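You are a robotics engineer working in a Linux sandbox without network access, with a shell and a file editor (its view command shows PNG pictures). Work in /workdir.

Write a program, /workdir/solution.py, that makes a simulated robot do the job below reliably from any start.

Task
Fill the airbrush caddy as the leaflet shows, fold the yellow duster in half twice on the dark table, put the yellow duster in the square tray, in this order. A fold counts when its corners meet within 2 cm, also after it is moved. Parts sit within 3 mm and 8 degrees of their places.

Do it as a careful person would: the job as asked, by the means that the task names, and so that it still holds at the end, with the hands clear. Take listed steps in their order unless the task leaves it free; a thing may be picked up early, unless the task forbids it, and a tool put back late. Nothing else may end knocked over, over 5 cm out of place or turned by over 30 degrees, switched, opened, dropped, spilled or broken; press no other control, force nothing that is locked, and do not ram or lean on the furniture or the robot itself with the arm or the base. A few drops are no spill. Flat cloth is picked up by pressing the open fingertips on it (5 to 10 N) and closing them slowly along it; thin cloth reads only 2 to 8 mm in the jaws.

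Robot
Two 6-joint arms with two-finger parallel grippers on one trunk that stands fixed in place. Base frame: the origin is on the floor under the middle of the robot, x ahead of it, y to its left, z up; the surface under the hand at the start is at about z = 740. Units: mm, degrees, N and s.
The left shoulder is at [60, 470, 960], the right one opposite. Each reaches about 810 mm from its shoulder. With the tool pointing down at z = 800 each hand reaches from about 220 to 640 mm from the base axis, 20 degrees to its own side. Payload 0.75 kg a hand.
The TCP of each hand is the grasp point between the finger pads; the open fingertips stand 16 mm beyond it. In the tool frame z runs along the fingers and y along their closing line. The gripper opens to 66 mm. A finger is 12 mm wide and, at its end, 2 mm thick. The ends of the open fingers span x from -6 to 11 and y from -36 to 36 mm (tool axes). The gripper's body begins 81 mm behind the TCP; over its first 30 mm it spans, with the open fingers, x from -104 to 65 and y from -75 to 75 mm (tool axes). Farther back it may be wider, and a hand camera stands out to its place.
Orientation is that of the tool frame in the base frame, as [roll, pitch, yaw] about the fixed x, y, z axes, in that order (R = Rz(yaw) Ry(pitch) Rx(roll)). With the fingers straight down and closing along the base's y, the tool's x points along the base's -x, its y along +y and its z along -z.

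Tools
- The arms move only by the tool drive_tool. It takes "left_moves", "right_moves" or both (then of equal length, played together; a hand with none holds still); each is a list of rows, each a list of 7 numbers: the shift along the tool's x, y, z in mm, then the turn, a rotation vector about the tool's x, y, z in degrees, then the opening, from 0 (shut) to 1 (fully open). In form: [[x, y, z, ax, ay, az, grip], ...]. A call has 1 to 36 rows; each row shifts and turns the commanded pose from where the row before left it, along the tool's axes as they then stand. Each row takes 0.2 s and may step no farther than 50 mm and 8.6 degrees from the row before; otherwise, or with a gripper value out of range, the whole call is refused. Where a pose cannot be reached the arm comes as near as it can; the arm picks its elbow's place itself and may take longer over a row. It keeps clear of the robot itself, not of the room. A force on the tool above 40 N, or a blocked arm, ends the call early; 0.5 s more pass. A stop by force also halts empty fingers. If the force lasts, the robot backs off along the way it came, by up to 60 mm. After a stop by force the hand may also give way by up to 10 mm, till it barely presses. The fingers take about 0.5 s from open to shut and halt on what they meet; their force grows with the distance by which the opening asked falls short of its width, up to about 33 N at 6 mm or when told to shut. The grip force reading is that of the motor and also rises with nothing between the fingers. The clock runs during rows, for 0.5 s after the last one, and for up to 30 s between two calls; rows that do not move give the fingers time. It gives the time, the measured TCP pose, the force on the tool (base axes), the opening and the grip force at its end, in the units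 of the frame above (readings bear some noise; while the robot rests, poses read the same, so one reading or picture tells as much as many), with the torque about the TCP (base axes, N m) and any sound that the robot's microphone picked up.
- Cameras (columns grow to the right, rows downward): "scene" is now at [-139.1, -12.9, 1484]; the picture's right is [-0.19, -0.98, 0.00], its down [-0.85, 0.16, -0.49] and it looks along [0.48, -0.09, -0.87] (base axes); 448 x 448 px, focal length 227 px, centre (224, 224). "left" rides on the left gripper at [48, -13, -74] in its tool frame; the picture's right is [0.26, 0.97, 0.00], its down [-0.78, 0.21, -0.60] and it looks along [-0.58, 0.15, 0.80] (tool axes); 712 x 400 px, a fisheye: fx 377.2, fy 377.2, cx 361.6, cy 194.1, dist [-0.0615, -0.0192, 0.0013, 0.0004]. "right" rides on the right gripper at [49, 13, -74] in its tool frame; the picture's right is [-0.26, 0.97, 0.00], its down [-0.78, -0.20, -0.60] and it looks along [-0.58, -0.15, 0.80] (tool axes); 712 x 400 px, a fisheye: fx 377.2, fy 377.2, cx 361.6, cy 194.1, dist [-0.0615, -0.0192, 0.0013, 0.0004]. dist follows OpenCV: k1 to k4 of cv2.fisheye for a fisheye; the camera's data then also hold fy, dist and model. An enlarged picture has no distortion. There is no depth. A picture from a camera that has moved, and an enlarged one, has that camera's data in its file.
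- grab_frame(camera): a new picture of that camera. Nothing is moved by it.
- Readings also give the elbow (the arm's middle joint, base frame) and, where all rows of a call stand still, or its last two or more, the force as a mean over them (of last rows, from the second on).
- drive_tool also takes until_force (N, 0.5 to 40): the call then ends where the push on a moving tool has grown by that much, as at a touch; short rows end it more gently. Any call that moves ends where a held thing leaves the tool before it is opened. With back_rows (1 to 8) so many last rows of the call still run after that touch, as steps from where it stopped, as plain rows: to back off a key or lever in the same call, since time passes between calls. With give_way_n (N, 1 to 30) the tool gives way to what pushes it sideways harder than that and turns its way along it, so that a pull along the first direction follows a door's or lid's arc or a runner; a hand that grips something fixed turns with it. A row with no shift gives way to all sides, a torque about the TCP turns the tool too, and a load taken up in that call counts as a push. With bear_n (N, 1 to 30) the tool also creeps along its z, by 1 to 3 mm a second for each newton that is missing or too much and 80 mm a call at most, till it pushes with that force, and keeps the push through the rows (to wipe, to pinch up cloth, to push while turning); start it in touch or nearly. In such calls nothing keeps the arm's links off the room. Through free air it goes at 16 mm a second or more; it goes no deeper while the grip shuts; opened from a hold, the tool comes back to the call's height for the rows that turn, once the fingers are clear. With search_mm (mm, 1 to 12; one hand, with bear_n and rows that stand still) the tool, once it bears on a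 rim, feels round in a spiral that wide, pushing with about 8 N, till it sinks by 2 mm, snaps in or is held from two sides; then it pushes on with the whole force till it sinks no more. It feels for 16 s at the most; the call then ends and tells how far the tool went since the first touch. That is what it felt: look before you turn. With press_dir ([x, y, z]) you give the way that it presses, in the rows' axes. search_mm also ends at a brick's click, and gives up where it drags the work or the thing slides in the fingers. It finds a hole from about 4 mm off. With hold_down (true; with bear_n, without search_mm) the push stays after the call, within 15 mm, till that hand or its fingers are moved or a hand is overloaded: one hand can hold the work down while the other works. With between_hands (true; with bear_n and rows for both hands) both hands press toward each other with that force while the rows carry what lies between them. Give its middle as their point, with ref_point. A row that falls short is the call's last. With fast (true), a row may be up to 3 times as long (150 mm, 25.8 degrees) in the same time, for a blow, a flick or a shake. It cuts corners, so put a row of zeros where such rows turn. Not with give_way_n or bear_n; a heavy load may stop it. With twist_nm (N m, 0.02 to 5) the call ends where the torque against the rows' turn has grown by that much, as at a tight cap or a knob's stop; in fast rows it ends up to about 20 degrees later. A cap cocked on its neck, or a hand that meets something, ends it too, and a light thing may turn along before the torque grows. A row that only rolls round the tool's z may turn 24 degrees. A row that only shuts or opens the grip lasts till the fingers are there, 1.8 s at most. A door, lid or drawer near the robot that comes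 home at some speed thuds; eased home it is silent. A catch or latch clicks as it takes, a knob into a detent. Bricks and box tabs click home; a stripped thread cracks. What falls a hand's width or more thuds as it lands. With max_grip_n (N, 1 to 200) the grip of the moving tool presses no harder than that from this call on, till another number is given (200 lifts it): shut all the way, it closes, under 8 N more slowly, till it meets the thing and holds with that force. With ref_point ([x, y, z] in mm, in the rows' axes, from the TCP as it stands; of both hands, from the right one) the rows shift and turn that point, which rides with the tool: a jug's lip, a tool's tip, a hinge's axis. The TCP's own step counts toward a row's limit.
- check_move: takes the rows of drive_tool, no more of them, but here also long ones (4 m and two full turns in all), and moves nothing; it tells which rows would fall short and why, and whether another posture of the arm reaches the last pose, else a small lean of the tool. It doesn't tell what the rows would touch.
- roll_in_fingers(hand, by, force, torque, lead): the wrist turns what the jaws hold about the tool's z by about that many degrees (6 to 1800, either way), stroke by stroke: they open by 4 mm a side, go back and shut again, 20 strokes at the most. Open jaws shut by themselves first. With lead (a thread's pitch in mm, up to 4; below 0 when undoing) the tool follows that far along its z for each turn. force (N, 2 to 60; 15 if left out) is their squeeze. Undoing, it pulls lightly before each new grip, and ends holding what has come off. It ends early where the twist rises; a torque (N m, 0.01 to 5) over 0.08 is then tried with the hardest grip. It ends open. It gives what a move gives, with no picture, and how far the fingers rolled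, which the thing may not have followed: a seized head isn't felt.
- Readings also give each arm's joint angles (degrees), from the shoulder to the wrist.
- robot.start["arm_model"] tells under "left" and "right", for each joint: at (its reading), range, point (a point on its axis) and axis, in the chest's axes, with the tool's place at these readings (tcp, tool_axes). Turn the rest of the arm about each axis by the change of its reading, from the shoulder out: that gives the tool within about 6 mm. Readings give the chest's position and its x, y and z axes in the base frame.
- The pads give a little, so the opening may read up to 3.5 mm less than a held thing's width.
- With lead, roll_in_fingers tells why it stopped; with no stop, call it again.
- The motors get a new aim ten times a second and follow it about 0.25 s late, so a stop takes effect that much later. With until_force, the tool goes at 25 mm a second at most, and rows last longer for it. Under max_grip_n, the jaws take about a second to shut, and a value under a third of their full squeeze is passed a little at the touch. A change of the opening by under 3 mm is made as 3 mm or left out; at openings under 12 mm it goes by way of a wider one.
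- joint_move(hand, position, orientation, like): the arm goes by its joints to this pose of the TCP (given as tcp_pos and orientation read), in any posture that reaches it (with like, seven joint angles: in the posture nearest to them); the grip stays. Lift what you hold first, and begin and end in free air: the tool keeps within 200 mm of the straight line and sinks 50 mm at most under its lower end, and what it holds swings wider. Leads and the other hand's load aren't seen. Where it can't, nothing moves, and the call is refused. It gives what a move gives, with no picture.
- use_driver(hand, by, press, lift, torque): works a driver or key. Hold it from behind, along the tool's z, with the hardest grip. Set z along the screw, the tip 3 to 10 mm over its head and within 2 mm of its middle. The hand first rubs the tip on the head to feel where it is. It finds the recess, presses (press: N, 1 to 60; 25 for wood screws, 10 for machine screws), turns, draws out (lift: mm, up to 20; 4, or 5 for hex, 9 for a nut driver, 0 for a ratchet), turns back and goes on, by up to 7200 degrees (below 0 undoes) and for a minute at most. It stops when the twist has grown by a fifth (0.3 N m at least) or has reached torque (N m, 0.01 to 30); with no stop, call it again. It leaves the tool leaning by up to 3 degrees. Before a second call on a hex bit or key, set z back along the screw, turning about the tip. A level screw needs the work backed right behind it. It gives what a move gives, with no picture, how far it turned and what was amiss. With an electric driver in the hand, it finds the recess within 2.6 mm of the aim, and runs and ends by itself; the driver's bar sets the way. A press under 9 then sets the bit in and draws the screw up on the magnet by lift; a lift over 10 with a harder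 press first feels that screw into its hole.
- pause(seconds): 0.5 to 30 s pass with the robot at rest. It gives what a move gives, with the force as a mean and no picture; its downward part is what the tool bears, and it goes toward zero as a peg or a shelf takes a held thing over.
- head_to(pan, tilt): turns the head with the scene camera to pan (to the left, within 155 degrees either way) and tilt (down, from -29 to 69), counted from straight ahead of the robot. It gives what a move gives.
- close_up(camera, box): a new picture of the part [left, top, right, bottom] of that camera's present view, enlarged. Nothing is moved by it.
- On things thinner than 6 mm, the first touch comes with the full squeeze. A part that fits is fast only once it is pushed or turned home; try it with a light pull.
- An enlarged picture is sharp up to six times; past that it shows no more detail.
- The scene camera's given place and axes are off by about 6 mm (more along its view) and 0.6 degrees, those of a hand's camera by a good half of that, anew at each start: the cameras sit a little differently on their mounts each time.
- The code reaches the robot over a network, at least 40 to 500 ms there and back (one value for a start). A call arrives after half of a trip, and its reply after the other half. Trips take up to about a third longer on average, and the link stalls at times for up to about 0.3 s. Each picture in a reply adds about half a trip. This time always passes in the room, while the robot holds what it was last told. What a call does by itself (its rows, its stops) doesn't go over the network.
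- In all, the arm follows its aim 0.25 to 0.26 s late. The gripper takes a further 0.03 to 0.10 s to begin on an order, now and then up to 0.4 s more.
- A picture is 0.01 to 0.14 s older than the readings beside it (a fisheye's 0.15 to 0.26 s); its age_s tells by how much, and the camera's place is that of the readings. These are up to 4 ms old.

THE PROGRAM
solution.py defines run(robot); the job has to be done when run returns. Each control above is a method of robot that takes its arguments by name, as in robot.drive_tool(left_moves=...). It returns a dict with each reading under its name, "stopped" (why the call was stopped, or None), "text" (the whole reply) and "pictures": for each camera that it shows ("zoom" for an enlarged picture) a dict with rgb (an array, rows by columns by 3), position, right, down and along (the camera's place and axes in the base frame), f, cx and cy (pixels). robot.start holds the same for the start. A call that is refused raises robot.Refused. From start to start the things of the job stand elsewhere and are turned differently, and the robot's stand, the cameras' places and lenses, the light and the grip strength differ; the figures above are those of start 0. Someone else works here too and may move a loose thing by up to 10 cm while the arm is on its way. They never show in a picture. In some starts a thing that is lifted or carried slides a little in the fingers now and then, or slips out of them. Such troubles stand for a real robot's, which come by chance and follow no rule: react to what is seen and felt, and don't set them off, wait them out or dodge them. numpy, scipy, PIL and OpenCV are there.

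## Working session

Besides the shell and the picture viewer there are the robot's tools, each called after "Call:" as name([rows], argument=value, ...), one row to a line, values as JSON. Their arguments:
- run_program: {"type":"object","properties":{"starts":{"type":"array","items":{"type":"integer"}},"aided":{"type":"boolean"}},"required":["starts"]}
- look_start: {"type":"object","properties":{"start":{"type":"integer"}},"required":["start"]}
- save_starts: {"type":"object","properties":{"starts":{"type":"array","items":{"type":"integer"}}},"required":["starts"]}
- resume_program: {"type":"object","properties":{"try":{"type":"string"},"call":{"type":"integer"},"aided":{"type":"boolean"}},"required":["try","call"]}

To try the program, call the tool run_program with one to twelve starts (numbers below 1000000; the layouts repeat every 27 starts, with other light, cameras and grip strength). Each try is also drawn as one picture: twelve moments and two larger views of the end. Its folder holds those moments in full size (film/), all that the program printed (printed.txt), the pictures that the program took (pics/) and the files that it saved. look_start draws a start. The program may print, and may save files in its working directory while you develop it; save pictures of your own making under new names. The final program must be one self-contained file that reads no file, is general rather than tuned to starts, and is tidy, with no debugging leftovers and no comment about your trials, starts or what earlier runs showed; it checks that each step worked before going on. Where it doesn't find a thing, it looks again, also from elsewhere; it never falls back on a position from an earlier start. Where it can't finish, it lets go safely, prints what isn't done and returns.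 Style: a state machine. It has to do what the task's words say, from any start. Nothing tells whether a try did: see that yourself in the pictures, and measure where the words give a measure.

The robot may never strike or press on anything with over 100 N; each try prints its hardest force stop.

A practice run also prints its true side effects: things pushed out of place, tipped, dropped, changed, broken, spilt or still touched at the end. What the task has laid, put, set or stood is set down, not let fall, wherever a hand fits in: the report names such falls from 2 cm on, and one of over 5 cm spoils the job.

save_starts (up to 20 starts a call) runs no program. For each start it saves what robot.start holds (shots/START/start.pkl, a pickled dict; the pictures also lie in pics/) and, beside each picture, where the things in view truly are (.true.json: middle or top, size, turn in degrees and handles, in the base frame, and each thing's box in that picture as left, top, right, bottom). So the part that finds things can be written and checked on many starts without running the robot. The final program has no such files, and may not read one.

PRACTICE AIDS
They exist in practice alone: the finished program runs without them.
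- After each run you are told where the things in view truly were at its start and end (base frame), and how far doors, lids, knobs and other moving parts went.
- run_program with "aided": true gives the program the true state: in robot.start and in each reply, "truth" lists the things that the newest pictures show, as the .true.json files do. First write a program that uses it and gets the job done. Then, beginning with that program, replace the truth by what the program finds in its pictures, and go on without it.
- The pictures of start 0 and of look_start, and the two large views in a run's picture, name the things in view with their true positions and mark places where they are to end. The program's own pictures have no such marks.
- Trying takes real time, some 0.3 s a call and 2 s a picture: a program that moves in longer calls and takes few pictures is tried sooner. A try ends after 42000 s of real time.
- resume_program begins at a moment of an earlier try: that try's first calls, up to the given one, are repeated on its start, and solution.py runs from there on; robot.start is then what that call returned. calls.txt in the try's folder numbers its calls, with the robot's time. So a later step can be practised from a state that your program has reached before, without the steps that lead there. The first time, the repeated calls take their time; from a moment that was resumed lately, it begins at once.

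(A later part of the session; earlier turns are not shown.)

```bash
cd /workdir; cat src/70_cloth.py
```

```text
# ------------------------------------------------------ handling the duster

TIP = np.array([3.5, 0, Fingers.TIP])       # the middle of the fingertips

# How an edge is held. The fingers are set down `opening` apart and press with `force`, the one behind higher by
# `rise` (open, nearly shut); they shut with `push` against the drag. The edge falls `tab` ahead of them as they open.
Hold = namedtuple('Hold', 'layers opening rise force push tab')
SINGLE, DOUBLE, FOURFOLD = Hold(1, 35, (1.2, 0), 3, 0, 26), Hold(2, 46, (1.6, 1), 2.5, 2, 30), Hold(4, 44, (1.6, 1), 2, 2, 35)
def probe(*a): pass  # dev
record, seen, _job, _stage = probe, probe, [0], ['']  # dev


def tips_at(rotation, point):
    """Tool poses that have the fingertips at a point, for a rotation or a stack of them."""
    T = np.tile(np.eye(4), rotation.shape[:-2] + (1, 1))
    T[..., :3, :3], T[..., :3, 3] = rotation, point - rotation @ TIP
    return T


def tips(arm):
    return carry(arm.T, TIP)


def at_height(points, height):
    """Points moved to a height over the table."""
    return points * (1, 1, 0) + Z * (TABLE_Z + height)


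class Pinch:
    """One or two hands that hold an edge of the duster, `inset` from its corners. Their fingers close along `ahead`,
    the way that the edge faces. `sides` tells for each hand whether it is to the left (1) or to the right (-1) of
    that, and `cameras` whether its camera is on its outer (1) or inner side (-1). Points are rows, one for each hand."""
    LEANS = np.arange(-48, 49, 4.0)
    GAP, STEEPEST, SLACK = 5, 14, 2

    def __init__(self, world, hold, sides, cameras, leans, ahead, inset=0):
        self.world, self.hold, self.arms, self.sides = world, hold, list(sides), np.array(list(sides.values()))
        self.cameras, self.leans, self.ahead, self.inset = cameras, np.array(leans, float), ahead, inset
        self.attitudes, self.span = None, 0
        self.onward = Z * 5         # how much farther the hands have to be able to go from a stance

    @property
    def tilt(self):
        return np.arctan2(self.hold.rise[0], self.hold.opening) / RAD

    @property
    def across(self):
        return np.cross(Z, self.ahead)

    @property
    def outward(self):
        return np.outer(self.sides, self.across)

    @property
    def poses(self):
        return np.array([arm.T for arm in self.arms])

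    @property
    def points(self):
        return np.array([tips(arm) for arm in self.arms])

    def stance(self, points, tilt, play):
        """Tool poses with the fingertips at the points: in reach, clear of each other and near to the last ones.
        They may lean sideways, and differ by about `play` from the wished tilt, which puts the wrist ahead."""
        attitudes = np.array(list(itertools.product(self.LEANS, self.LEANS if play else [tilt])))
        rotations = turn(Z * bearing(self.ahead)) @ hinge(Y, attitudes[:, 1]) @ hinge(X, attitudes[:, 0])
        ranked = []
        for index, (arm, point) in enumerate(zip(self.arms, points)):
            poses = tips_at(rotations @ pointing(-90 * self.sides[index] * self.cameras[index]), point)
            cost = (((attitudes - (self.leans[index], tilt)) / (6 * len(self.arms), play or 1)) ** 2).sum(1)
            cost += posture_cost(arm, poses) + posture_cost(arm, shifted(poses, self.onward))
            if self.attitudes is not None:
                cost += (((attitudes - self.attitudes[index]) / 20) ** 2).sum(1)
            order, cloud = np.argsort(cost)[:min(150, np.isfinite(cost).sum())], hand_cloud(arm, max(arm.opening, 10))
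            if len(order):
                gap = self.world.clearance(shifted(poses[order], Z * 6), cloud) * (self.world.off_walls(poses[order], cloud) > 8)
                cost[order] += np.maximum(8 - gap, 0) ** 2 / 8
                order = order[gap > 2.5]
            ranked.append([(cost[k], attitudes[k], poses[k], carry(poses[k], cloud)) for k in order])
        for choice in sorted(itertools.product(*ranked), key=lambda choice: sum(option[0] for option in choice))[:3000]:
            _, attitudes, poses, clouds = zip(*choice)
            if len(clouds) == 1 or cKDTree(clouds[0]).query(clouds[1], distance_upper_bound=22)[0].min() > 22:
                self.attitudes = np.array(attitudes)
                return np.array(poses)
        raise Trouble('the hands do not reach the duster')

    def through(self, stances, pace=0.4, opening=None, free=True):
        """Take the hands through stances, without a halt between them."""
        tip = pose(position=TIP)
        ways = np.array([self.poses, *stances]).swapaxes(0, 1) @ tip
        twists = np.array([list(map(twist_between, way, way[1:])) for way in ways])
        marks = np.r_[0, np.cumsum(np.maximum(norm(twists[..., :3]) / 45, norm(twists[..., 3:]) / 8).max(0) + 0.01)]
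        shares = np.interp(eased(int(2 + 1.5 * marks[-1] / pace)) * marks[-1], marks, np.arange(len(marks)))
        legs = np.minimum(shares.astype(int), len(stances) - 1)
        routes = [[twisted(way[leg], twist[leg] * (share - leg)) for leg, share in zip(legs, shares)] for way, twist in zip(ways, twists)]
        drive({arm: arm.route(route @ inverse(tip)) for arm, route in zip(self.arms, routes)}, opening, free)
        note('through', self.attitudes.ravel(), *[np.r_[tips(arm) - way[-1, :3, 3], arm.opening] for arm, way in zip(self.arms, ways)])  # dev

    def way_to(self, start, end, turned=0, play=20):
        """Stances from one set of points to another, whose line and the fingers turn by an angle on the way."""
        count = int(max(norm(end - start).max() / 45, abs(turned) / 12)) + 1
        stances, spokes = [], start - start.mean(0)
        rest = end - start.mean(0) - spokes @ turn(Z * turned).T
        for share in np.arange(1, count + 1) / count:
            self.ahead = turn(Z * turned / count) @ self.ahead
            stances.append(self.stance(start.mean(0) + spokes @ turn(Z * turned * share).T + rest * share, 0, play))
        return stances

    def go(self, *waypoints, turned=0, play=20, pace=0.4):
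        """Carry the edge through sets of points; on the last leg the fingers turn by an angle."""
        stops = [self.points, *waypoints]
        self.through([stance for start, end in zip(stops, waypoints)
                      for stance in self.way_to(start, end, turned * (end is waypoints[-1]), play)], pace)
        self.check_hold()

    def settle(self, points, within=2):
        settle(dict(zip(self.arms, points)), TIP, within, 2, 1)

    def check_hold(self):
        if min(arm.opening for arm in self.arms) < 0.4:
            raise Trouble('the duster is not in the fingers')

    def standing(self, T, point, opening):
        """A tool pose, shifted so that the fingertip ahead stands with its inner edge at a point."""
        side = np.sign(T[:3, 1] @ self.ahead)
        T = tips_at(T[:3, :3], point - T[:3, 1] * side * opening / 2)
        sole = carry(T, [(x, side * (opening / 2 + y), Fingers.TIP) for x in (-2, 9) for y in (0, 2)])
        return shifted(T, Z * (point[2] - sole[:, 2].min()))

    def footing(self, edges):
        """Tool poses with the open fingers astride points of the edge, the one ahead just outside of it."""
        opening = self.hold.opening
        middles = at_height(edges + self.ahead * (self.GAP - opening / 2), 2 + self.hold.rise[0] / 2)
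        return np.array([self.standing(T, at_height(edge + self.ahead * self.GAP, 0), opening)
                         for T, edge in zip(self.stance(middles, self.tilt, 0), edges)])

    def edge_in(self, view, edge, within):
        """Where a view shows the edge, on the line along `ahead` through a point that is near to it."""
        offsets = cloth_rim(view, edge, within + 10) - edge
        beyond = (offsets @ self.ahead)[abs(offsets @ self.across) < 9].max(initial=-99)
        if abs(beyond) > within:
            raise Trouble("the duster's edge is not where it was seen")
        return edge + self.ahead * beyond

    def edge_seen(self, arm, edge, outward):
        """Where exactly to take the edge, as the hand camera sees it and, if that is in its view, the corner."""
        edge = at_height(edge, self.hold.layers)
        view, corner = arm.look(frame_at(edge + outward * self.inset / 2, 35 + self.inset / 2)), edge + outward * self.inset
        before = edge  # dev
        if self.inset and view.visible(corner + np.outer((0, 4, 8), self.ahead + outward), []).all():
            corner = cloth_corner(view, corner, self.ahead + outward, 22)
            edge = edge + outward * ((corner - edge) @ outward - self.inset)
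        edge = self.edge_in(view, edge, 30)
        mark(view, 'edge', [before, edge, edge + outward * self.inset]); note('edge', arm.name, edge - before)  # dev
        return edge

    def take(self, corners):
        """Pinch the edge and lift it a little. Gives the points at which it was taken."""
        edges, self.onward = corners - self.outward * self.inset, Z * 35
        footing = self.footing(edges)
        for arm, T in zip(self.arms, shifted(footing, -footing[:, :3, 2] * 40)):
            travel(self.world, arm, T, arm.WIDEST)
        edges = np.array([self.edge_seen(*each) for each in zip(self.arms, edges, self.outward)])
        over = shifted(self.footing(edges), Z * (8 + self.hold.layers))
        self.through([shifted(over, Z)], 0.3, self.hold.opening)
        for arm, T in zip(self.arms, over):
            arm.settle(T, TIP, tries=0)
        self.settle((over @ np.r_[TIP, 1])[:, :3], 1.2)
        self.leans, self.span = self.attitudes[:, 0], norm(edges[0] - edges[-1])
        record(_job[0], f'{_stage[0]} before', dict(edges=edges, set=dict(lean=self.leans[0])))  # dev
        self.scoop(at_height(edges + self.ahead * self.GAP, 0))
        self.through([shifted(self.poses, Z * 20)], 0.15, 0, False)
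        self.onward = Z * 5
        self.check_hold()
        return edges

    def press(self, poses, force):
        """Set the fingertips down at poses and press them on."""
        drive({arm: np.vstack([arm.route(straight(arm.T, T, count=3)), arm.pushing([T], -Z * force)])
               for arm, T in zip(self.arms, poses)}, free=False, max_grip_n=200)
        note('press', *[np.r_[tips(arm) - carry(T, TIP), arm.read('wrist_force')] for arm, T in zip(self.arms, poses)])  # dev

    def shutting(self, arm, start, widths):
        """The poses of a hand whose finger ahead goes the whole way while the jaws shut. It tilts so that both
        fingertips stay down, as far as the arm's joints allow."""
        rises = np.interp(widths, (12, self.hold.opening), self.hold.rise[::-1])
        tilts = np.clip(np.arctan2(rises, np.maximum(widths, 1)) / RAD, self.tilt, self.STEEPEST) - self.tilt
        for most in np.linspace(tilts[-1], 0, 6):
            poses = np.array([self.standing(pose(turn(self.across * min(tilt, most))) @ arm.T,
                                            start - self.ahead * (self.hold.opening - max(width, 3)), width)
                              for width, tilt in zip(widths, tilts)])
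            if (arm.margin(arm.calibration.joints(poses)) > (0, 0.5, 1, 0, 7, 0)).all():
                break
        note('tilts', self.tilt, most, arm.calibration.joints(poses)[[0, -1]].round().ravel())  # dev
        return poses

    def scoop(self, starts):
        """Press the fingertips down and close them slowly, so that the one ahead raises the edge."""
        hold, row = self.hold, 0
        widths = np.r_[np.linspace(hold.opening, 0, int(hold.opening / 3.3) + 1), 0, 0]
        ways = np.array([self.shutting(arm, start, widths) for arm, start in zip(self.arms, starts)])
        for _ in range(3):
            self.press(ways[:, row], hold.force)
            routes = {arm: arm.pushing(way[row + 1:], -Z * hold.force - self.ahead * hold.push) for arm, way in zip(self.arms, ways)}
            if not drive(routes, widths[row + 1:], free=False, expect_stop=True):
                break
            row = min(np.argmax(widths < min(arm.opening for arm in self.arms) + 1), len(widths) - 2)
        note('closed', *[np.r_[tips(arm) - carry(way[-1], TIP), arm.read('wrist_force'), arm.opening, arm.read('grasp_force')] for arm, way in zip(self.arms, ways)])  # dev

    def left_behind(self, head, edge):
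        """Whether some of the cloth still lies where the edge has been taken from."""
        view = head.glance(frame_at(edge - self.ahead * 30, 90))
        offsets = cloth_rim(view, edge, 120) - edge
        inward = -(offsets @ self.ahead)[abs(offsets @ self.outward[0] - 25) < 22].max(initial=-120)
        mark(view, 'under', [edge, edge - self.ahead * inward]); note('under', inward); record(_job[0], '2 taken', dict(under=inward))  # dev
        return inward < 55

    def corners_near(self, head, corners):
        """The corners that lie ahead, as the hand cameras show them, or else the scene camera. A camera on the outer
        side of its hand sees only the edge next to the corner."""
        corners = corners.copy()
        for index, (arm, outward, camera) in enumerate(zip(self.arms, self.outward, self.cameras)):
            spot = corners[index] - outward * 70 * (camera > 0)
            before = corners[index].copy()  # dev
            for look in (arm.look, head.glance):
                view = look(frame_at(spot, 35))
                with suppress(Trouble):
                    found = self.edge_in(view, spot, 22) if camera > 0 else cloth_corner(view, spot, self.ahead + outward, 30)
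                    corners[index] += found - spot
                    break
                note('NOT SEEN', look.__name__); mark(view, 'unseen', [spot])  # dev
            mark(view, 'corner', [spot, spot + corners[index] - before]); note('corner', arm.name, corners[index], corners[index] - before)  # dev
        return corners

    def over(self, corners, short, height):
        """Where the fingertips are when the held corners are a little short of others, with the edge nearly taut."""
        points = at_height(corners - self.outward * self.inset - self.ahead * (self.hold.tab + short), height)
        return points.mean(0) + unit(points - points.mean(0)) * (self.span - self.SLACK) / 2

    def face(self, corners):
        """Turn `ahead` square to the line of two corners."""
        if len(corners) > 1:
            self.ahead = unit(np.cross(self.sides @ corners, Z))

    def lay_on(self, head, corners, radius, lead, drop, allowance, peek=0):
        """Bring the held corners over the ones that lie ahead and let them go from the height `drop`.
        The layers do not slide on each other, so where the corners end is decided on the way down: the hands
        keep `lead` ahead of a slope of 45 degrees, and are off by `allowance` for the way that the corners fall.
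        They lean by `peek` for a look past the fingers. Gives the points at which the fingers opened."""
        thickness, tab = 4 * self.hold.layers, self.hold.tab
        self.face(corners)
        self.leans = self.leans + peek
        self.go(self.over(corners + allowance, radius - tab, radius - tab + 2),
                self.over(corners + allowance, 90 - lead, thickness + 85), play=12, pace=0.3)
        corners = self.corners_near(head, corners)
        self.face(corners)
        self.leans, self.onward = self.leans - peek, self.ahead * 24 + Z * 10
        for height in (66, 40):
            goals = self.over(corners + allowance, height - lead, thickness + height)
            self.go(goals, play=8, pace=0.12)
            if height > 50:
                self.settle(goals)
        goals = self.over(corners + allowance, 4.5, thickness + drop)
        self.go(goals + Z * 3 - self.ahead * 2, play=8, pace=0.15)
        self.settle(goals)
        probe('laid', self.arms, dict(corners=corners, goals=goals, attitudes=self.attitudes))  # dev
        self.let_go()
        return goals

    def let_go(self):
        """Open the finger ahead, so that the edge falls that way."""
        widths = np.linspace(0, 44, 4)[1:]
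        along = Z * abs(self.poses[:, 2:3, 1]) + self.ahead * 0.6
        ways = [np.array([shifted(T, way * (width - 4) / 2) for width in widths]) for T, way in zip(self.poses, along)]
        drive({arm: arm.route(way) for arm, way in zip(self.arms, ways)}, widths, False)
        self.onward = Z * 5
        self.through([shifted(self.poses, Z * 18)], 0.2)

    def smooth(self, points):
        """Stroke out the ridge that the fingers have left in the edge: set them down astride of it and open them."""
        widths, points = np.linspace(43, Arm.WIDEST, 8), at_height(points, 3)
        record(_job[0], '2 left')  # dev
        self.through(self.way_to(self.points, at_height(points, 45), 90, play=6), opening=widths[0])
        poses = np.array([self.standing(T, point + self.ahead * widths[0] / 2, widths[0])
                          for T, point in zip(self.stance(points, 0, 0), points)])
        self.through([shifted(poses, Z * 9)], 0.2)
        self.press(poses, 2)
        drive({arm: arm.pushing([T] * len(widths), -Z * 2) for arm, T in zip(self.arms, poses)}, widths, False)
        self.through([shifted(self.poses, Z * 22)], 0.2)

    def leave(self):
        up = self.points + Z * 30
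        aside = up + Z * 30 + [Y * 70 * arm.side for arm in self.arms]
        self.through(self.way_to(self.points, up, play=8) + self.way_to(up, aside, play=8))


def trailing_corners(head, edge, ahead, width, height):
    """The right and the left corner of an edge that has been laid down, as far as the scene camera shows them."""
    view = head.glance(frame_at(at_height(edge, 0), width / 2 + 50))
    outwards = np.outer((-1, 1), np.cross(Z, ahead))
    corners = at_height(edge + outwards * width / 2, height)
    for index, outward in enumerate(outwards):
        before = corners[index].copy()  # dev
        with suppress(Trouble):
            corners[index] = cloth_corner(view, corners[index], ahead + outward, 55)
        mark(view, 'corner', [before, corners[index]]); note('corner', 'head', corners[index], corners[index] - before)  # dev
    return corners


def fold_once(world, head, left, right):
    """Take the duster up by its near edge, turn it, lay half of it down and the other half on that."""
    duster, hang = world.duster, 238
    length, width = norm(duster.span), duster.width
    pinch = Pinch(world, SINGLE, {left: -1, right: 1}, (1, -1), (20, 4), unit(duster.span), 44)
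    pinch.take(duster.corners[[3, 0]])

    edge = np.array([max(world.table_edge + 12 + width / 2, 422),
                     np.clip(-160, world.tray.middle[1] + 141, world.board_edge - 8 - length / 2), 0])
    spokes, turned = np.outer((-1, 1), X) * pinch.span / 2, wrap(-90 - bearing(pinch.ahead))
    high = at_height(edge - Y * 15, length)
    pinch.go(at_height(pinch.points, 110), high - X * 40 + Y * 60 + spokes @ turn(-Z * turned).T, high + spokes, turned=turned)
    way = [(5, hang), (45, hang - 22), (57, hang - 32), (length / 2 + 8, hang - length / 2 + 6)]
    pinch.go(*[at_height(edge + Y * behind + spokes, height) for behind, height in way], pace=0.3)
    record(_job[0], '1 half down')  # dev
    corners = trailing_corners(head, edge, -Y, width, 1)
    pinch.lay_on(head, corners, length / 2, lead=16, drop=20, allowance=np.array([(3, 14.5, 0), (3, 5, 0)]))
    pinch.leave()


def fold_again(world, head, right):
    """Take the halved duster up by the middle of its near end, draw it out flat over the table's edge, and lay the
    held half on the other. Where the lower layer stays down, the upper one is only put back."""
    duster, hang, towing = world.duster, 243, 100
    length = norm(duster.span)
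    pinch = Pinch(world, DOUBLE, {right: 1}, (-1,), (-4,), unit(duster.span), 56)
    taken = pinch.take(duster.corners[:1])
    pinch.go(at_height(taken - pinch.ahead * 76, 60), play=8, pace=0.25)
    if pinch.left_behind(head, taken[0]):
        pinch.go(at_height(taken - pinch.ahead * (DOUBLE.tab + 8) + pinch.outward * 6, 18), play=8, pace=0.25)
        pinch.let_go()
        pinch.leave()
        return

    y = max(taken[0, 1], world.tray.middle[1] + 215)
    before, edge = np.array([[world.table_edge - 42, y, 0]]), np.array([[max(world.table_edge + 35, 335), y, 0]])
    pinch.go(at_height(pinch.points, 130), at_height(before, length + 15), turned=wrap(180 - bearing(pinch.ahead)), pace=0.35)
    pinch.go(at_height(before, towing), at_height(edge + X * (hang + 48 - towing), towing), pace=0.3)
    record(_job[0], '2 towed')  # dev
    pinch.go(at_height(edge + X * (length / 2 + 8), hang - length / 2 + 6), pace=0.3)
    record(_job[0], '2 half down')  # dev
    crease, corner = trailing_corners(head, edge[0] + X * 15, -X, duster.width, 3)
    pinch.ahead = towards(180 + np.clip(bearing(corner - crease) + 90, -14, 5))
    laid = pinch.lay_on(head, corner[None], length / 2, lead=21, drop=16, allowance=np.array([3.5, -6, 0]), peek=8)
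    pinch.smooth(laid + pinch.ahead * 15)
    pinch.leave()


def stow(world, right):
    """Take the folded duster by its last fold, swing it round and draw it into the tray."""
    tray, duster = world.tray, world.duster
    pinch = Pinch(world, FOURFOLD, {right: -1}, (1,), (0,), -unit(duster.span))
    pinch.take(duster.edge_near(duster.corners.mean(0), pinch.ahead)[None])
    turned = (bearing(tray.T[:3, 0]) - bearing(pinch.ahead) + 45) % 90 - 135
    radius, ahead = norm(duster.span) / 2 - FOURFOLD.tab + 4, pinch.ahead
    for third in (1, 2, 3):
        spoke = turn(Z * turned * third / 3) @ ahead * (radius + 12 + 10 * third)
        pinch.go(at_height(duster.middle + spoke, 24 + 6 * third)[None], turned=turned / 3, pace=0.25)
    goal = at_height(tray.middle + pinch.ahead * radius, Tray.FLOOR + 16)[None]
    pinch.go(at_height(goal - pinch.ahead * 40, 42), pace=0.3)
    pinch.go(goal, play=12, pace=0.25)
    record(_job[0], '3 laid')  # dev
    pinch.let_go()
    pinch.leave()
```

```bash
cd /workdir; cat src/50_plan.py
```

```text
# ---------------------------------------------------------------- planning

class World:
    """What is known of the table and the things on it."""

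    def __init__(self, caddy):
        self.parts, self.duster, self.tray = {}, None, None
        self.disproved = []     # names and places of matches that a closer look did not bear out
        self.set_caddy(caddy)

    def set_caddy(self, caddy, leaflet=-168):
        self.caddy = Thing('caddy', CADDY, caddy, spread(0.15, 0.08))
        self.board = Thing('board', BOARD, caddy @ BOARD_FROM_CADDY)
        self.table = Thing('table', Block((-2000, -2000, 0), (2000, 2000, TABLE_Z)), np.eye(4))
        self.table_edge, self.board_edge, self.leaflet = caddy[0, 3] - 297, caddy[1, 3] - 151, leaflet
        # The hands stay off the wall behind the caddy, the leaflet stand beside it and the robot's own base.
        self.walls = [Thing('wall', Block((175, -2000, -10), (900, 2000, 900)), caddy),
                      Thing('leaflet', Block((0, -640, -20), (200, leaflet + 13, 305)), caddy @ pose(turn(Y * 22), (14, 0, -10))),
                      Thing('robot', Block((-500, -2000, 0), (176, 2000, 890)), np.eye(4))]

    @property
    def floors(self):
        """What things may stand on."""
        return [self.table, self.board, self.caddy] + ([self.tray] if self.tray else [])

    @property
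    def grounds(self):
        """What a loose part may rest on."""
        return [self.table, self.board, Thing('caddy', DrilledCaddy(), self.caddy.T)]

    def on_caddy(self, point):
        return self.caddy.distance(at_height(point, 15)) < 0

    def place(self, name):
        """The pose of a part when it is in the caddy."""
        if name == 'airbrush':
            return self.caddy.T @ Caddy.GROOVE
        return self.caddy.T @ pose(position=(*KIT[name][2], Caddy.FLOOR))

    def error(self, part):
        """Distance and angle of a part from its place."""
        placed = part.at(self.place(part.name))
        return norm(part.middle - placed.middle), apart(part, placed)

    def fits(self, part):
        off, turned = self.error(part)
        return off < 2.7 and turned < 6

    def reachable(self, points):
        """Whether points are over the open table tops."""
        x, y, _ = np.moveaxis(carry(inverse(self.caddy.T), points), -1, 0)
        return (x > -300) & (x < np.where(y > self.leaflet, 170, 25))

    def others(self, name=None):
        return [part for part in self.parts.values() if part.name != name]

    def clearance(self, poses, cloud, skip=None):
        """Least distance of a cloud in the tool frame from everything, for each pose.
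        The fingertips may come three times as near to what things stand on."""
        points = (cloud @ np.swapaxes(poses[:, :3, :3], 1, 2) + poses[:, None, :3, 3]).reshape(-1, 3)
        gap = np.full(len(points), 40.0)
        low = np.flatnonzero(points[:, 2] < TABLE_Z + 130)
        for thing in self.floors:
            gap[low] = np.minimum(gap[low], thing.distance(points[low]))
        gap *= np.tile(np.where(abs(cloud[:, 2] - Fingers.TIP + 4) < 7, 3, 1), len(poses))
        for thing in self.others(skip):
            near = low[((points[low] - thing.middle) ** 2).sum(1) < (thing.shape.reach + 30) ** 2]
            gap[near] = np.minimum(gap[near], thing.distance(points[near]))
        return np.where(self.off_walls(poses, cloud) > 0, gap.reshape(len(poses), -1).min(1), -1)

    def off_walls(self, poses, cloud):
        """Least distance of a cloud in the tool frame from the walls, for each pose."""
        points = cloud @ np.swapaxes(poses[:, :3, :3], 1, 2) + poses[:, None, :3, 3]
        return np.min([wall.distance(points).min(1) for wall in self.walls], 0)

    def has_room(self, part):
        """Whether a part would lie flat at its pose, with room round it."""
        points = carry(part.T, part.shape.surface(8)[0])
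        on_board = self.board.distance(points * (1, 1, 0) + Z * (BOARD_Z - 5)) < 0
        return on_board.all() == on_board.any() and all(other.distance(points).min() > 14 for other in self.others(part.name) + [self.caddy])

    def free_spots(self, skip):
        """Roomy places on the board, or failing that on the duster, to put a part down for a new grip."""
        grid = np.stack(np.meshgrid(np.arange(-140, 0, 20), np.arange(-120, 121, 20), 0), -1).reshape(-1, 3)
        spots = [(point, 0) for point in carry(self.board.T, grid)]
        if self.duster is not None:
            middle = self.duster.middle
            spots += [(middle + (x, y, 0), 3) for x in range(-90, 91, 30) for y in range(-90, 91, 30)]
        points = np.array([point for point, _ in spots])
        room = np.min([thing.distance(points + 15 * Z) for thing in self.others(skip) + [self.caddy]], 0)
        chosen = []
        for index in np.argsort([extra * 30 - min(gap, 70) for gap, (_, extra) in zip(room, spots)]):
            if room[index] > 32 and all(norm(points[index] - other) > 75 for other, _ in chosen):
                chosen.append(spots[index])
        return chosen


PLAY = 8.0      # how much wider than a part the fingers open
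PAD = np.array([3.5, 0, Fingers.TIP - 3.7])     # the point of the pads that a part's axis runs through
HAND_CAMERA = np.array([48.0, 0, -74])
OVER_GROOVE = 3.7       # the fingertips are on the caddy before the airbrush is at the bottom of its groove


def hand_cloud(arm, opening):
    return np.vstack([Fingers(opening).points(), hand_points(arm.side)])


def load_cloud(arm, opening=0):
    """Points on a hand and on what it holds."""
    cloud = hand_cloud(arm, max(arm.opening, opening))
    return cloud if arm.held is None else np.vstack([cloud, carry(arm.held.T, arm.held.shape.surface(9)[0])])


class Holds:
    """The ways to hold a part, or only a given one: tool poses in its frame, widths and costs."""

    def __init__(self, shape, only=None):
        self.spins = np.array([pose(turn(Z * spin)) for spin in range(0, 1 if shape is AIRBRUSH else 360, 10)])
        if only:
            self.T, self.width, self.cost = only[0][None], np.array([only[1]]), np.zeros(1)
            return
        if shape is AIRBRUSH:
            leans, rolls = range(40, 141, 10), range(0, 360, 10)
            grips = [(BARREL_AXIS, 6.3, height, extra) for height, extra in ((-11, 0), (2, 0.3), (-28, 1.5), (36, 2))]
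            grips.append((shifted(VALVE_AXIS, -Z * 1.6), 5.5, 20, 2.5))      # to roll it over from its other side
            options = [(grip, roll, side * lean) for grip in grips[:4] for roll in rolls for lean in leans for side in (1, -1)]
            options += [(grips[4], roll, lean) for roll in (-90, 90) for lean in range(-180, 180, 4)]
        else:
            shoulder = shape.z[shape.r > shape.radius - 0.3].max()
            grips = [(np.eye(4), shape.radius, shoulder - below, extra) for below, extra in ((8, 0), (4, 0.5), (14, 0.3))]
            if shape.height > shoulder + 15:
                grips.append((np.eye(4), 8.2, shoulder + 10, 3))
            leans = (0, 8, 16, 24, 32, 38, 43, 47, 51, 55, 60, 67, 78, 90, 108, 125, 140)      # past 90 only to move it as it lies
            options = [(grip, 0, lean) for grip in grips for lean in sorted({*leans, *np.negative(leans)})]
        T = np.array([axis @ pose(pointing(roll, lean), Z * height) @ pose(position=-PAD)
                      for (axis, _, height, _), roll, lean in options])
        width, cost = np.array([(2 * grip[1], grip[3]) for grip, _, _ in options]).T
        clouds = {w: np.vstack([Fingers(w + PLAY).points(), hand_points(1), hand_points(-1)]) for w in set(width)}
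        free = np.array([shape.distance(carry(tool, clouds[w])).min() > 2 for tool, w in zip(T, width)])
        if shape is not AIRBRUSH and shape.height < 35:
            # Seen from straight above, a short part does not show how it leans.
            sight = unit(T[:, :3, :3] @ HAND_CAMERA + T[:, :3, 3] - shape.middle)
            cost = cost + 2.5 * np.clip((sight[:, 2] - np.cos(20 * RAD)) / 0.04, 0, 1)
        self.T, self.width, self.cost = T[free], width[free], cost[free]


def posture_cost(arm, poses):
    """How awkward tool poses are for the arm; infinite where it can't take them."""
    q = arm.calibration.joints(poses)
    margin = arm.margin(q)
    cost = (np.maximum(1 - margin / (20, 6, 10, 40, 14, 14), 0) ** 2).sum(-1) * 3
    cost += (q[..., 3] / 110) ** 2 + (q[..., 5] / 170) ** 2 + (np.maximum(48 - q[..., 2], 0) / 16) ** 2
    return np.where(margin.min(-1) > 0, cost, np.inf)


def best_tools(world, arm, part, holds, wanted, needs_view):
    """For each wanted hold of a part at its pose: the least cost and the tool pose that has it."""
    poses = part.T @ holds.spins[:, None] @ holds.T[None]
    lean = np.arccos(np.clip(-poses[..., 2, 2], -1, 1)) / RAD
    camera_dip = -np.arcsin(np.clip(poses[..., 2, 0], -1, 1)) / RAD
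    askew = np.arcsin(np.clip(abs(poses[..., 2, 1]), 0, 1)) / RAD
    cost = (lean / 40) ** 2 + (askew / 8) ** 2 + needs_view * np.minimum(np.maximum(camera_dip - 12, 0) / 8, 3) ** 2
    cost[(lean > 72) | (askew > 40) | ~wanted] = np.inf
    open_ = np.isfinite(cost)
    cost[open_] += posture_cost(arm, poses[open_]) + 0.3 * posture_cost(arm, shifted(poses[open_], Z * 85))
    for width in set(holds.width):
        open_ = np.isfinite(cost) & (holds.width == width)
        if open_.any():
            cloud = hand_cloud(arm, width + PLAY)
            gap = world.clearance(poses[open_], cloud, part.name)
            cost[open_] += np.where(gap > 2.5, np.maximum(10 - gap, 0) ** 2 / 8, np.inf)
            open_ &= np.isfinite(cost)
            cost[open_] += 4 * np.maximum(11 - world.off_walls(poses[open_], cloud), 0)
    best, columns = cost.argmin(0), np.arange(len(holds.T))
    return cost[best, columns], poses[best, columns]


class Move:
    """One arm takes a part with one hold from where it is to a goal."""

    def __init__(self, cost, arm, part, width, pick, goal, place, final):
        self.cost, self.arm, self.part, self.width = cost, arm, part, width
        self.pick, self.goal, self.place, self.final = pick, goal, place, final


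class Planner:
    """Chooses the next move for a part: into its place, or to a spot from where that is easier."""
    DETOUR = 7.0

    def __init__(self, world, arms):
        self.world, self.arms, self.holds = world, arms, {}
        self.random = np.random.default_rng(0)

    def rests(self, part, spot, as_it_lies=False):
        """Poses in which a part may rest at a spot, each with the poses to let go at and their costs."""
        if as_it_lies:
            attitudes = [turn(Z * heading) @ part.T[:3, :3] for heading in range(0, 360, 30)]
            rests = [pose(rotation, spot - rotation @ part.shape.middle) for rotation in attitudes]
            sunk = spot[2] - carry(rests[0], part.shape.surface(3)[0])[:, 2].min()
            rests = [shifted(T, Z * sunk) for T in rests]
            return [(T, [(T, 0)]) for T in rests if self.world.has_room(part.at(T))]
        if part.shape is AIRBRUSH:
            flat = [pose(turn(Z * heading), spot + Z * BARREL.radius) for heading in range(30, 390, 30)]
            return [(T, [(self.rolled(T, roll), roll / 25) for roll in (0, 25, 50, 68)]) for T in flat if self.world.has_room(part.at(T))]
        return [(pose(position=spot), [(pose(position=spot), 0)])]

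    @staticmethod
    def rolled(T, roll):
        """The airbrush with its valve raised; let go so, it rolls back by itself."""
        trigger = 16 * np.sin(roll * RAD) + 4 * np.cos(roll * RAD)
        return shifted(T, Z * max(trigger - BARREL.radius, 0)) @ pose(turn(X * roll))

    def goal(self, part):
        return shifted(self.world.place(part.name), Z * OVER_GROOVE * (part.shape is AIRBRUSH))

    def next_move(self, part, failures):
        world, goal = self.world, self.goal(part)
        if part.name not in self.holds:
            self.holds[part.name] = Holds(part.shape)
        holds = self.holds[part.name]
        every = np.ones(len(holds.T), bool)
        hold_cost = holds.cost + self.random.uniform(0, 1.5 * failures, len(holds.T))
        picks = {arm: best_tools(world, arm, part, holds, every, True) for arm in self.arms}
        places = {arm: best_tools(world, arm, part.at(goal), holds, every, True) for arm in self.arms}

        def cheapest(arm, target, placing, extra, final):
            total = picks[arm][0] + placing[0] + hold_cost + extra + (arm is not self.arms[0])
            k = total.argmin()
            return Move(total[k], arm, part, holds.width[k], picks[arm][1][k], target, placing[1][k], final)

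        def onward(arm, rest):
            """What the move after this one costs: into the caddy, or a roll of the airbrush onto its other side."""
            placing = places[arm][0]
            if part.shape is AIRBRUSH and rest[2, 2] < 0:
                over = self.rolled(pose(turn(Z * bearing(rest[:3, 0])), rest[:3, 3]), 68)
                placing = best_tools(world, arm, part.at(over), holds, every, False)[0] + self.DETOUR
            return (best_tools(world, arm, part.at(rest), holds, np.isfinite(placing), True)[0] + placing + holds.cost).min()

        best = min((cheapest(arm, goal, places[arm], 0, True) for arm in self.arms), key=lambda move: move.cost)
        floor = self.DETOUR + min(cost.min() for cost, _ in picks.values()) + min(cost.min() for cost, _ in places.values())
        lying = part.T[2, 2] < (-0.9 if part.shape is AIRBRUSH else 0.3)
        for as_it_lies, (spot, spot_cost) in itertools.product((False, True)[:1 + lying], world.free_spots(part.name)):
            for rest, releases in self.rests(part, spot, as_it_lies):
                if floor + spot_cost + 1.5 + 12 * as_it_lies > best.cost:
                    continue
                ahead = self.DETOUR + spot_cost + min(onward(arm, rest) for arm in self.arms)
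                for arm, (release, extra) in itertools.product(self.arms, releases):
                    placing = best_tools(world, arm, part.at(release), holds, picks[arm][0] + ahead + extra < best.cost, False)
                    best = min(best, cheapest(arm, release, placing, ahead + extra, False), key=lambda move: move.cost)
        if not np.isfinite(best.cost):
            raise Trouble(f'no way to take the {part.name}')
        return best

    def rid(self, arm, may_place):
        """A move that puts what the arm already holds into its place, or else down at a free spot."""
        held, tool = arm.held, arm.T
        hold = Holds(held.shape, (inverse(held.T), arm.opening + 1))
        options = [(self.goal(held), 0, True)] * may_place
        for as_it_lies, (spot, spot_cost) in itertools.product((False, True), self.world.free_spots(held.name)):
            options += [(release, self.DETOUR + spot_cost + extra + 15 * as_it_lies, False)
                        for _, releases in self.rests(held.at(tool @ held.T), spot, as_it_lies) for release, extra in releases]
        best = Move(np.inf, *[None] * 7)
        for goal, extra, final in options:
            if extra < best.cost:
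                (cost,), (place,) = best_tools(self.world, arm, held.at(goal), hold, np.ones(1, bool), final)
                best = min(best, Move(cost + extra, arm, held, hold.width[0], None, goal, place, final), key=lambda move: move.cost)
        if not np.isfinite(best.cost):
            raise Trouble(f'no place to put the {held.name} down')
        return best


def raised(T, height):
    return shifted(T, Z * np.maximum(height - T[..., 2, 3], 0)[..., None])


def travel_route(world, arm, goal, opening, margin=12):
    """Up, across and down to a pose, as low as there is room for the hand and its load."""
    start, calibration, cloud = arm.T, arm.calibration, load_cloud(arm, opening)
    heights = np.arange(min(start[2, 3], goal[2, 3]), 1150, 15)
    for height, pull in sorted(itertools.product(heights, (0, 60, 130)), key=lambda way: way[0] + 0.7 * way[1]):
        a, b = raised(start, height), raised(goal, height)
        qa, qb = calibration.joints(a), calibration.joints(b)
        if min(arm.margin(qa).min(), arm.margin(qb).min()) < -1.4:
            continue
        count = max(row_count(a, b, 0.9), int(abs(qb - qa).max() / 5.5) + 2, pull // 10)

        def across(share):
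            poses = raised(calibration.tool(qa + (qb - qa) * share[:, None]), height)
            homeward = unit((arm.chain.shoulder - poses[:, :3, 3]) * (1, 1, 0))
            return shifted(poses, homeward * pull * np.sin(np.pi * share)[:, None])

        fine = across(np.linspace(0, 1, 3 * count))
        if arm.margin(calibration.joints(fine)).min() > -1.4 and world.clearance(fine, cloud).min() > margin:
            up = straight(start, a, 0.45) if a[2, 3] > start[2, 3] + 0.5 else fine[:0]
            down = straight(b, goal) if b[2, 3] > goal[2, 3] + 0.5 else fine[:0]
            return arm.route(np.concatenate([up, across(eased(count)), down])), len(up)
    raise Trouble('no free way for the hand')


def travel(world, arm, goal, opening=None, margin=12):
    """Go to a pose over everything; the fingers take their new opening on the way across."""
    now = arm.grip * arm.WIDEST
    opening = now if opening is None else opening
    route, rising = travel_route(world, arm, goal, opening, margin)
    if not arm.aim_known:
        if rising:
            arm.follow(route[:rising], free=False)
        arm.jump(route[rising - 1] if rising else arm.q)
        route, rising = route[rising:], 0
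    arm.follow(route, np.where(np.arange(len(route)) < rising, now, opening))


def clear_above(world, arm, T, cloud, skip=None, least=25):
    """The lowest pose straight above T where a cloud has room."""
    poses = shifted(np.tile(T, (14, 1, 1)), np.outer(least + 8 * np.arange(14), Z))
    return poses[np.argmax(np.r_[world.clearance(poses, cloud, skip)[:-1] > 14, True])]


def viewpoint(world, arm, target, distance, heading, lean=0, room=50):
    """A tool pose from which the hand camera sees a target, as near to the wished one as the arm allows."""
    options = np.array(list(itertools.product(range(-180, 180, 15), range(-50, 51, 10), (1, 1.25, 1.6, 2.1))))
    poses = np.tile(np.eye(4), (len(options), 1, 1))
    poses[:, :3, :3] = hinge(Z, options[:, 0]) @ hinge(-Y, options[:, 1]) @ pointing(0)
    sight = unit((-0.36, 0.12 * arm.side, 0.93)) * distance * options[:, 2:] + arm.calibration.mount[:3, 3]
    poses[:, :3, 3] = target - (poses[:, :3, :3] @ sight[..., None])[..., 0]
    cost = (posture_cost(arm, poses) + (wrap(options[:, 0] - heading) / 30) ** 2 + ((options[:, 1] - lean) / 20) ** 2
            + 6 * (options[:, 2] - 1))
    cost[poses[:, 2, 3] < TABLE_Z + 95 + room] = np.inf
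    order = np.argsort(cost)[:min(300, np.isfinite(cost).sum())]
    if len(order):
        order = order[world.clearance(poses[order], hand_cloud(arm, arm.WIDEST)) > min(room, 35)]
    if not len(order):
        raise Trouble('no pose to look from')
    return poses[order[0]]
```

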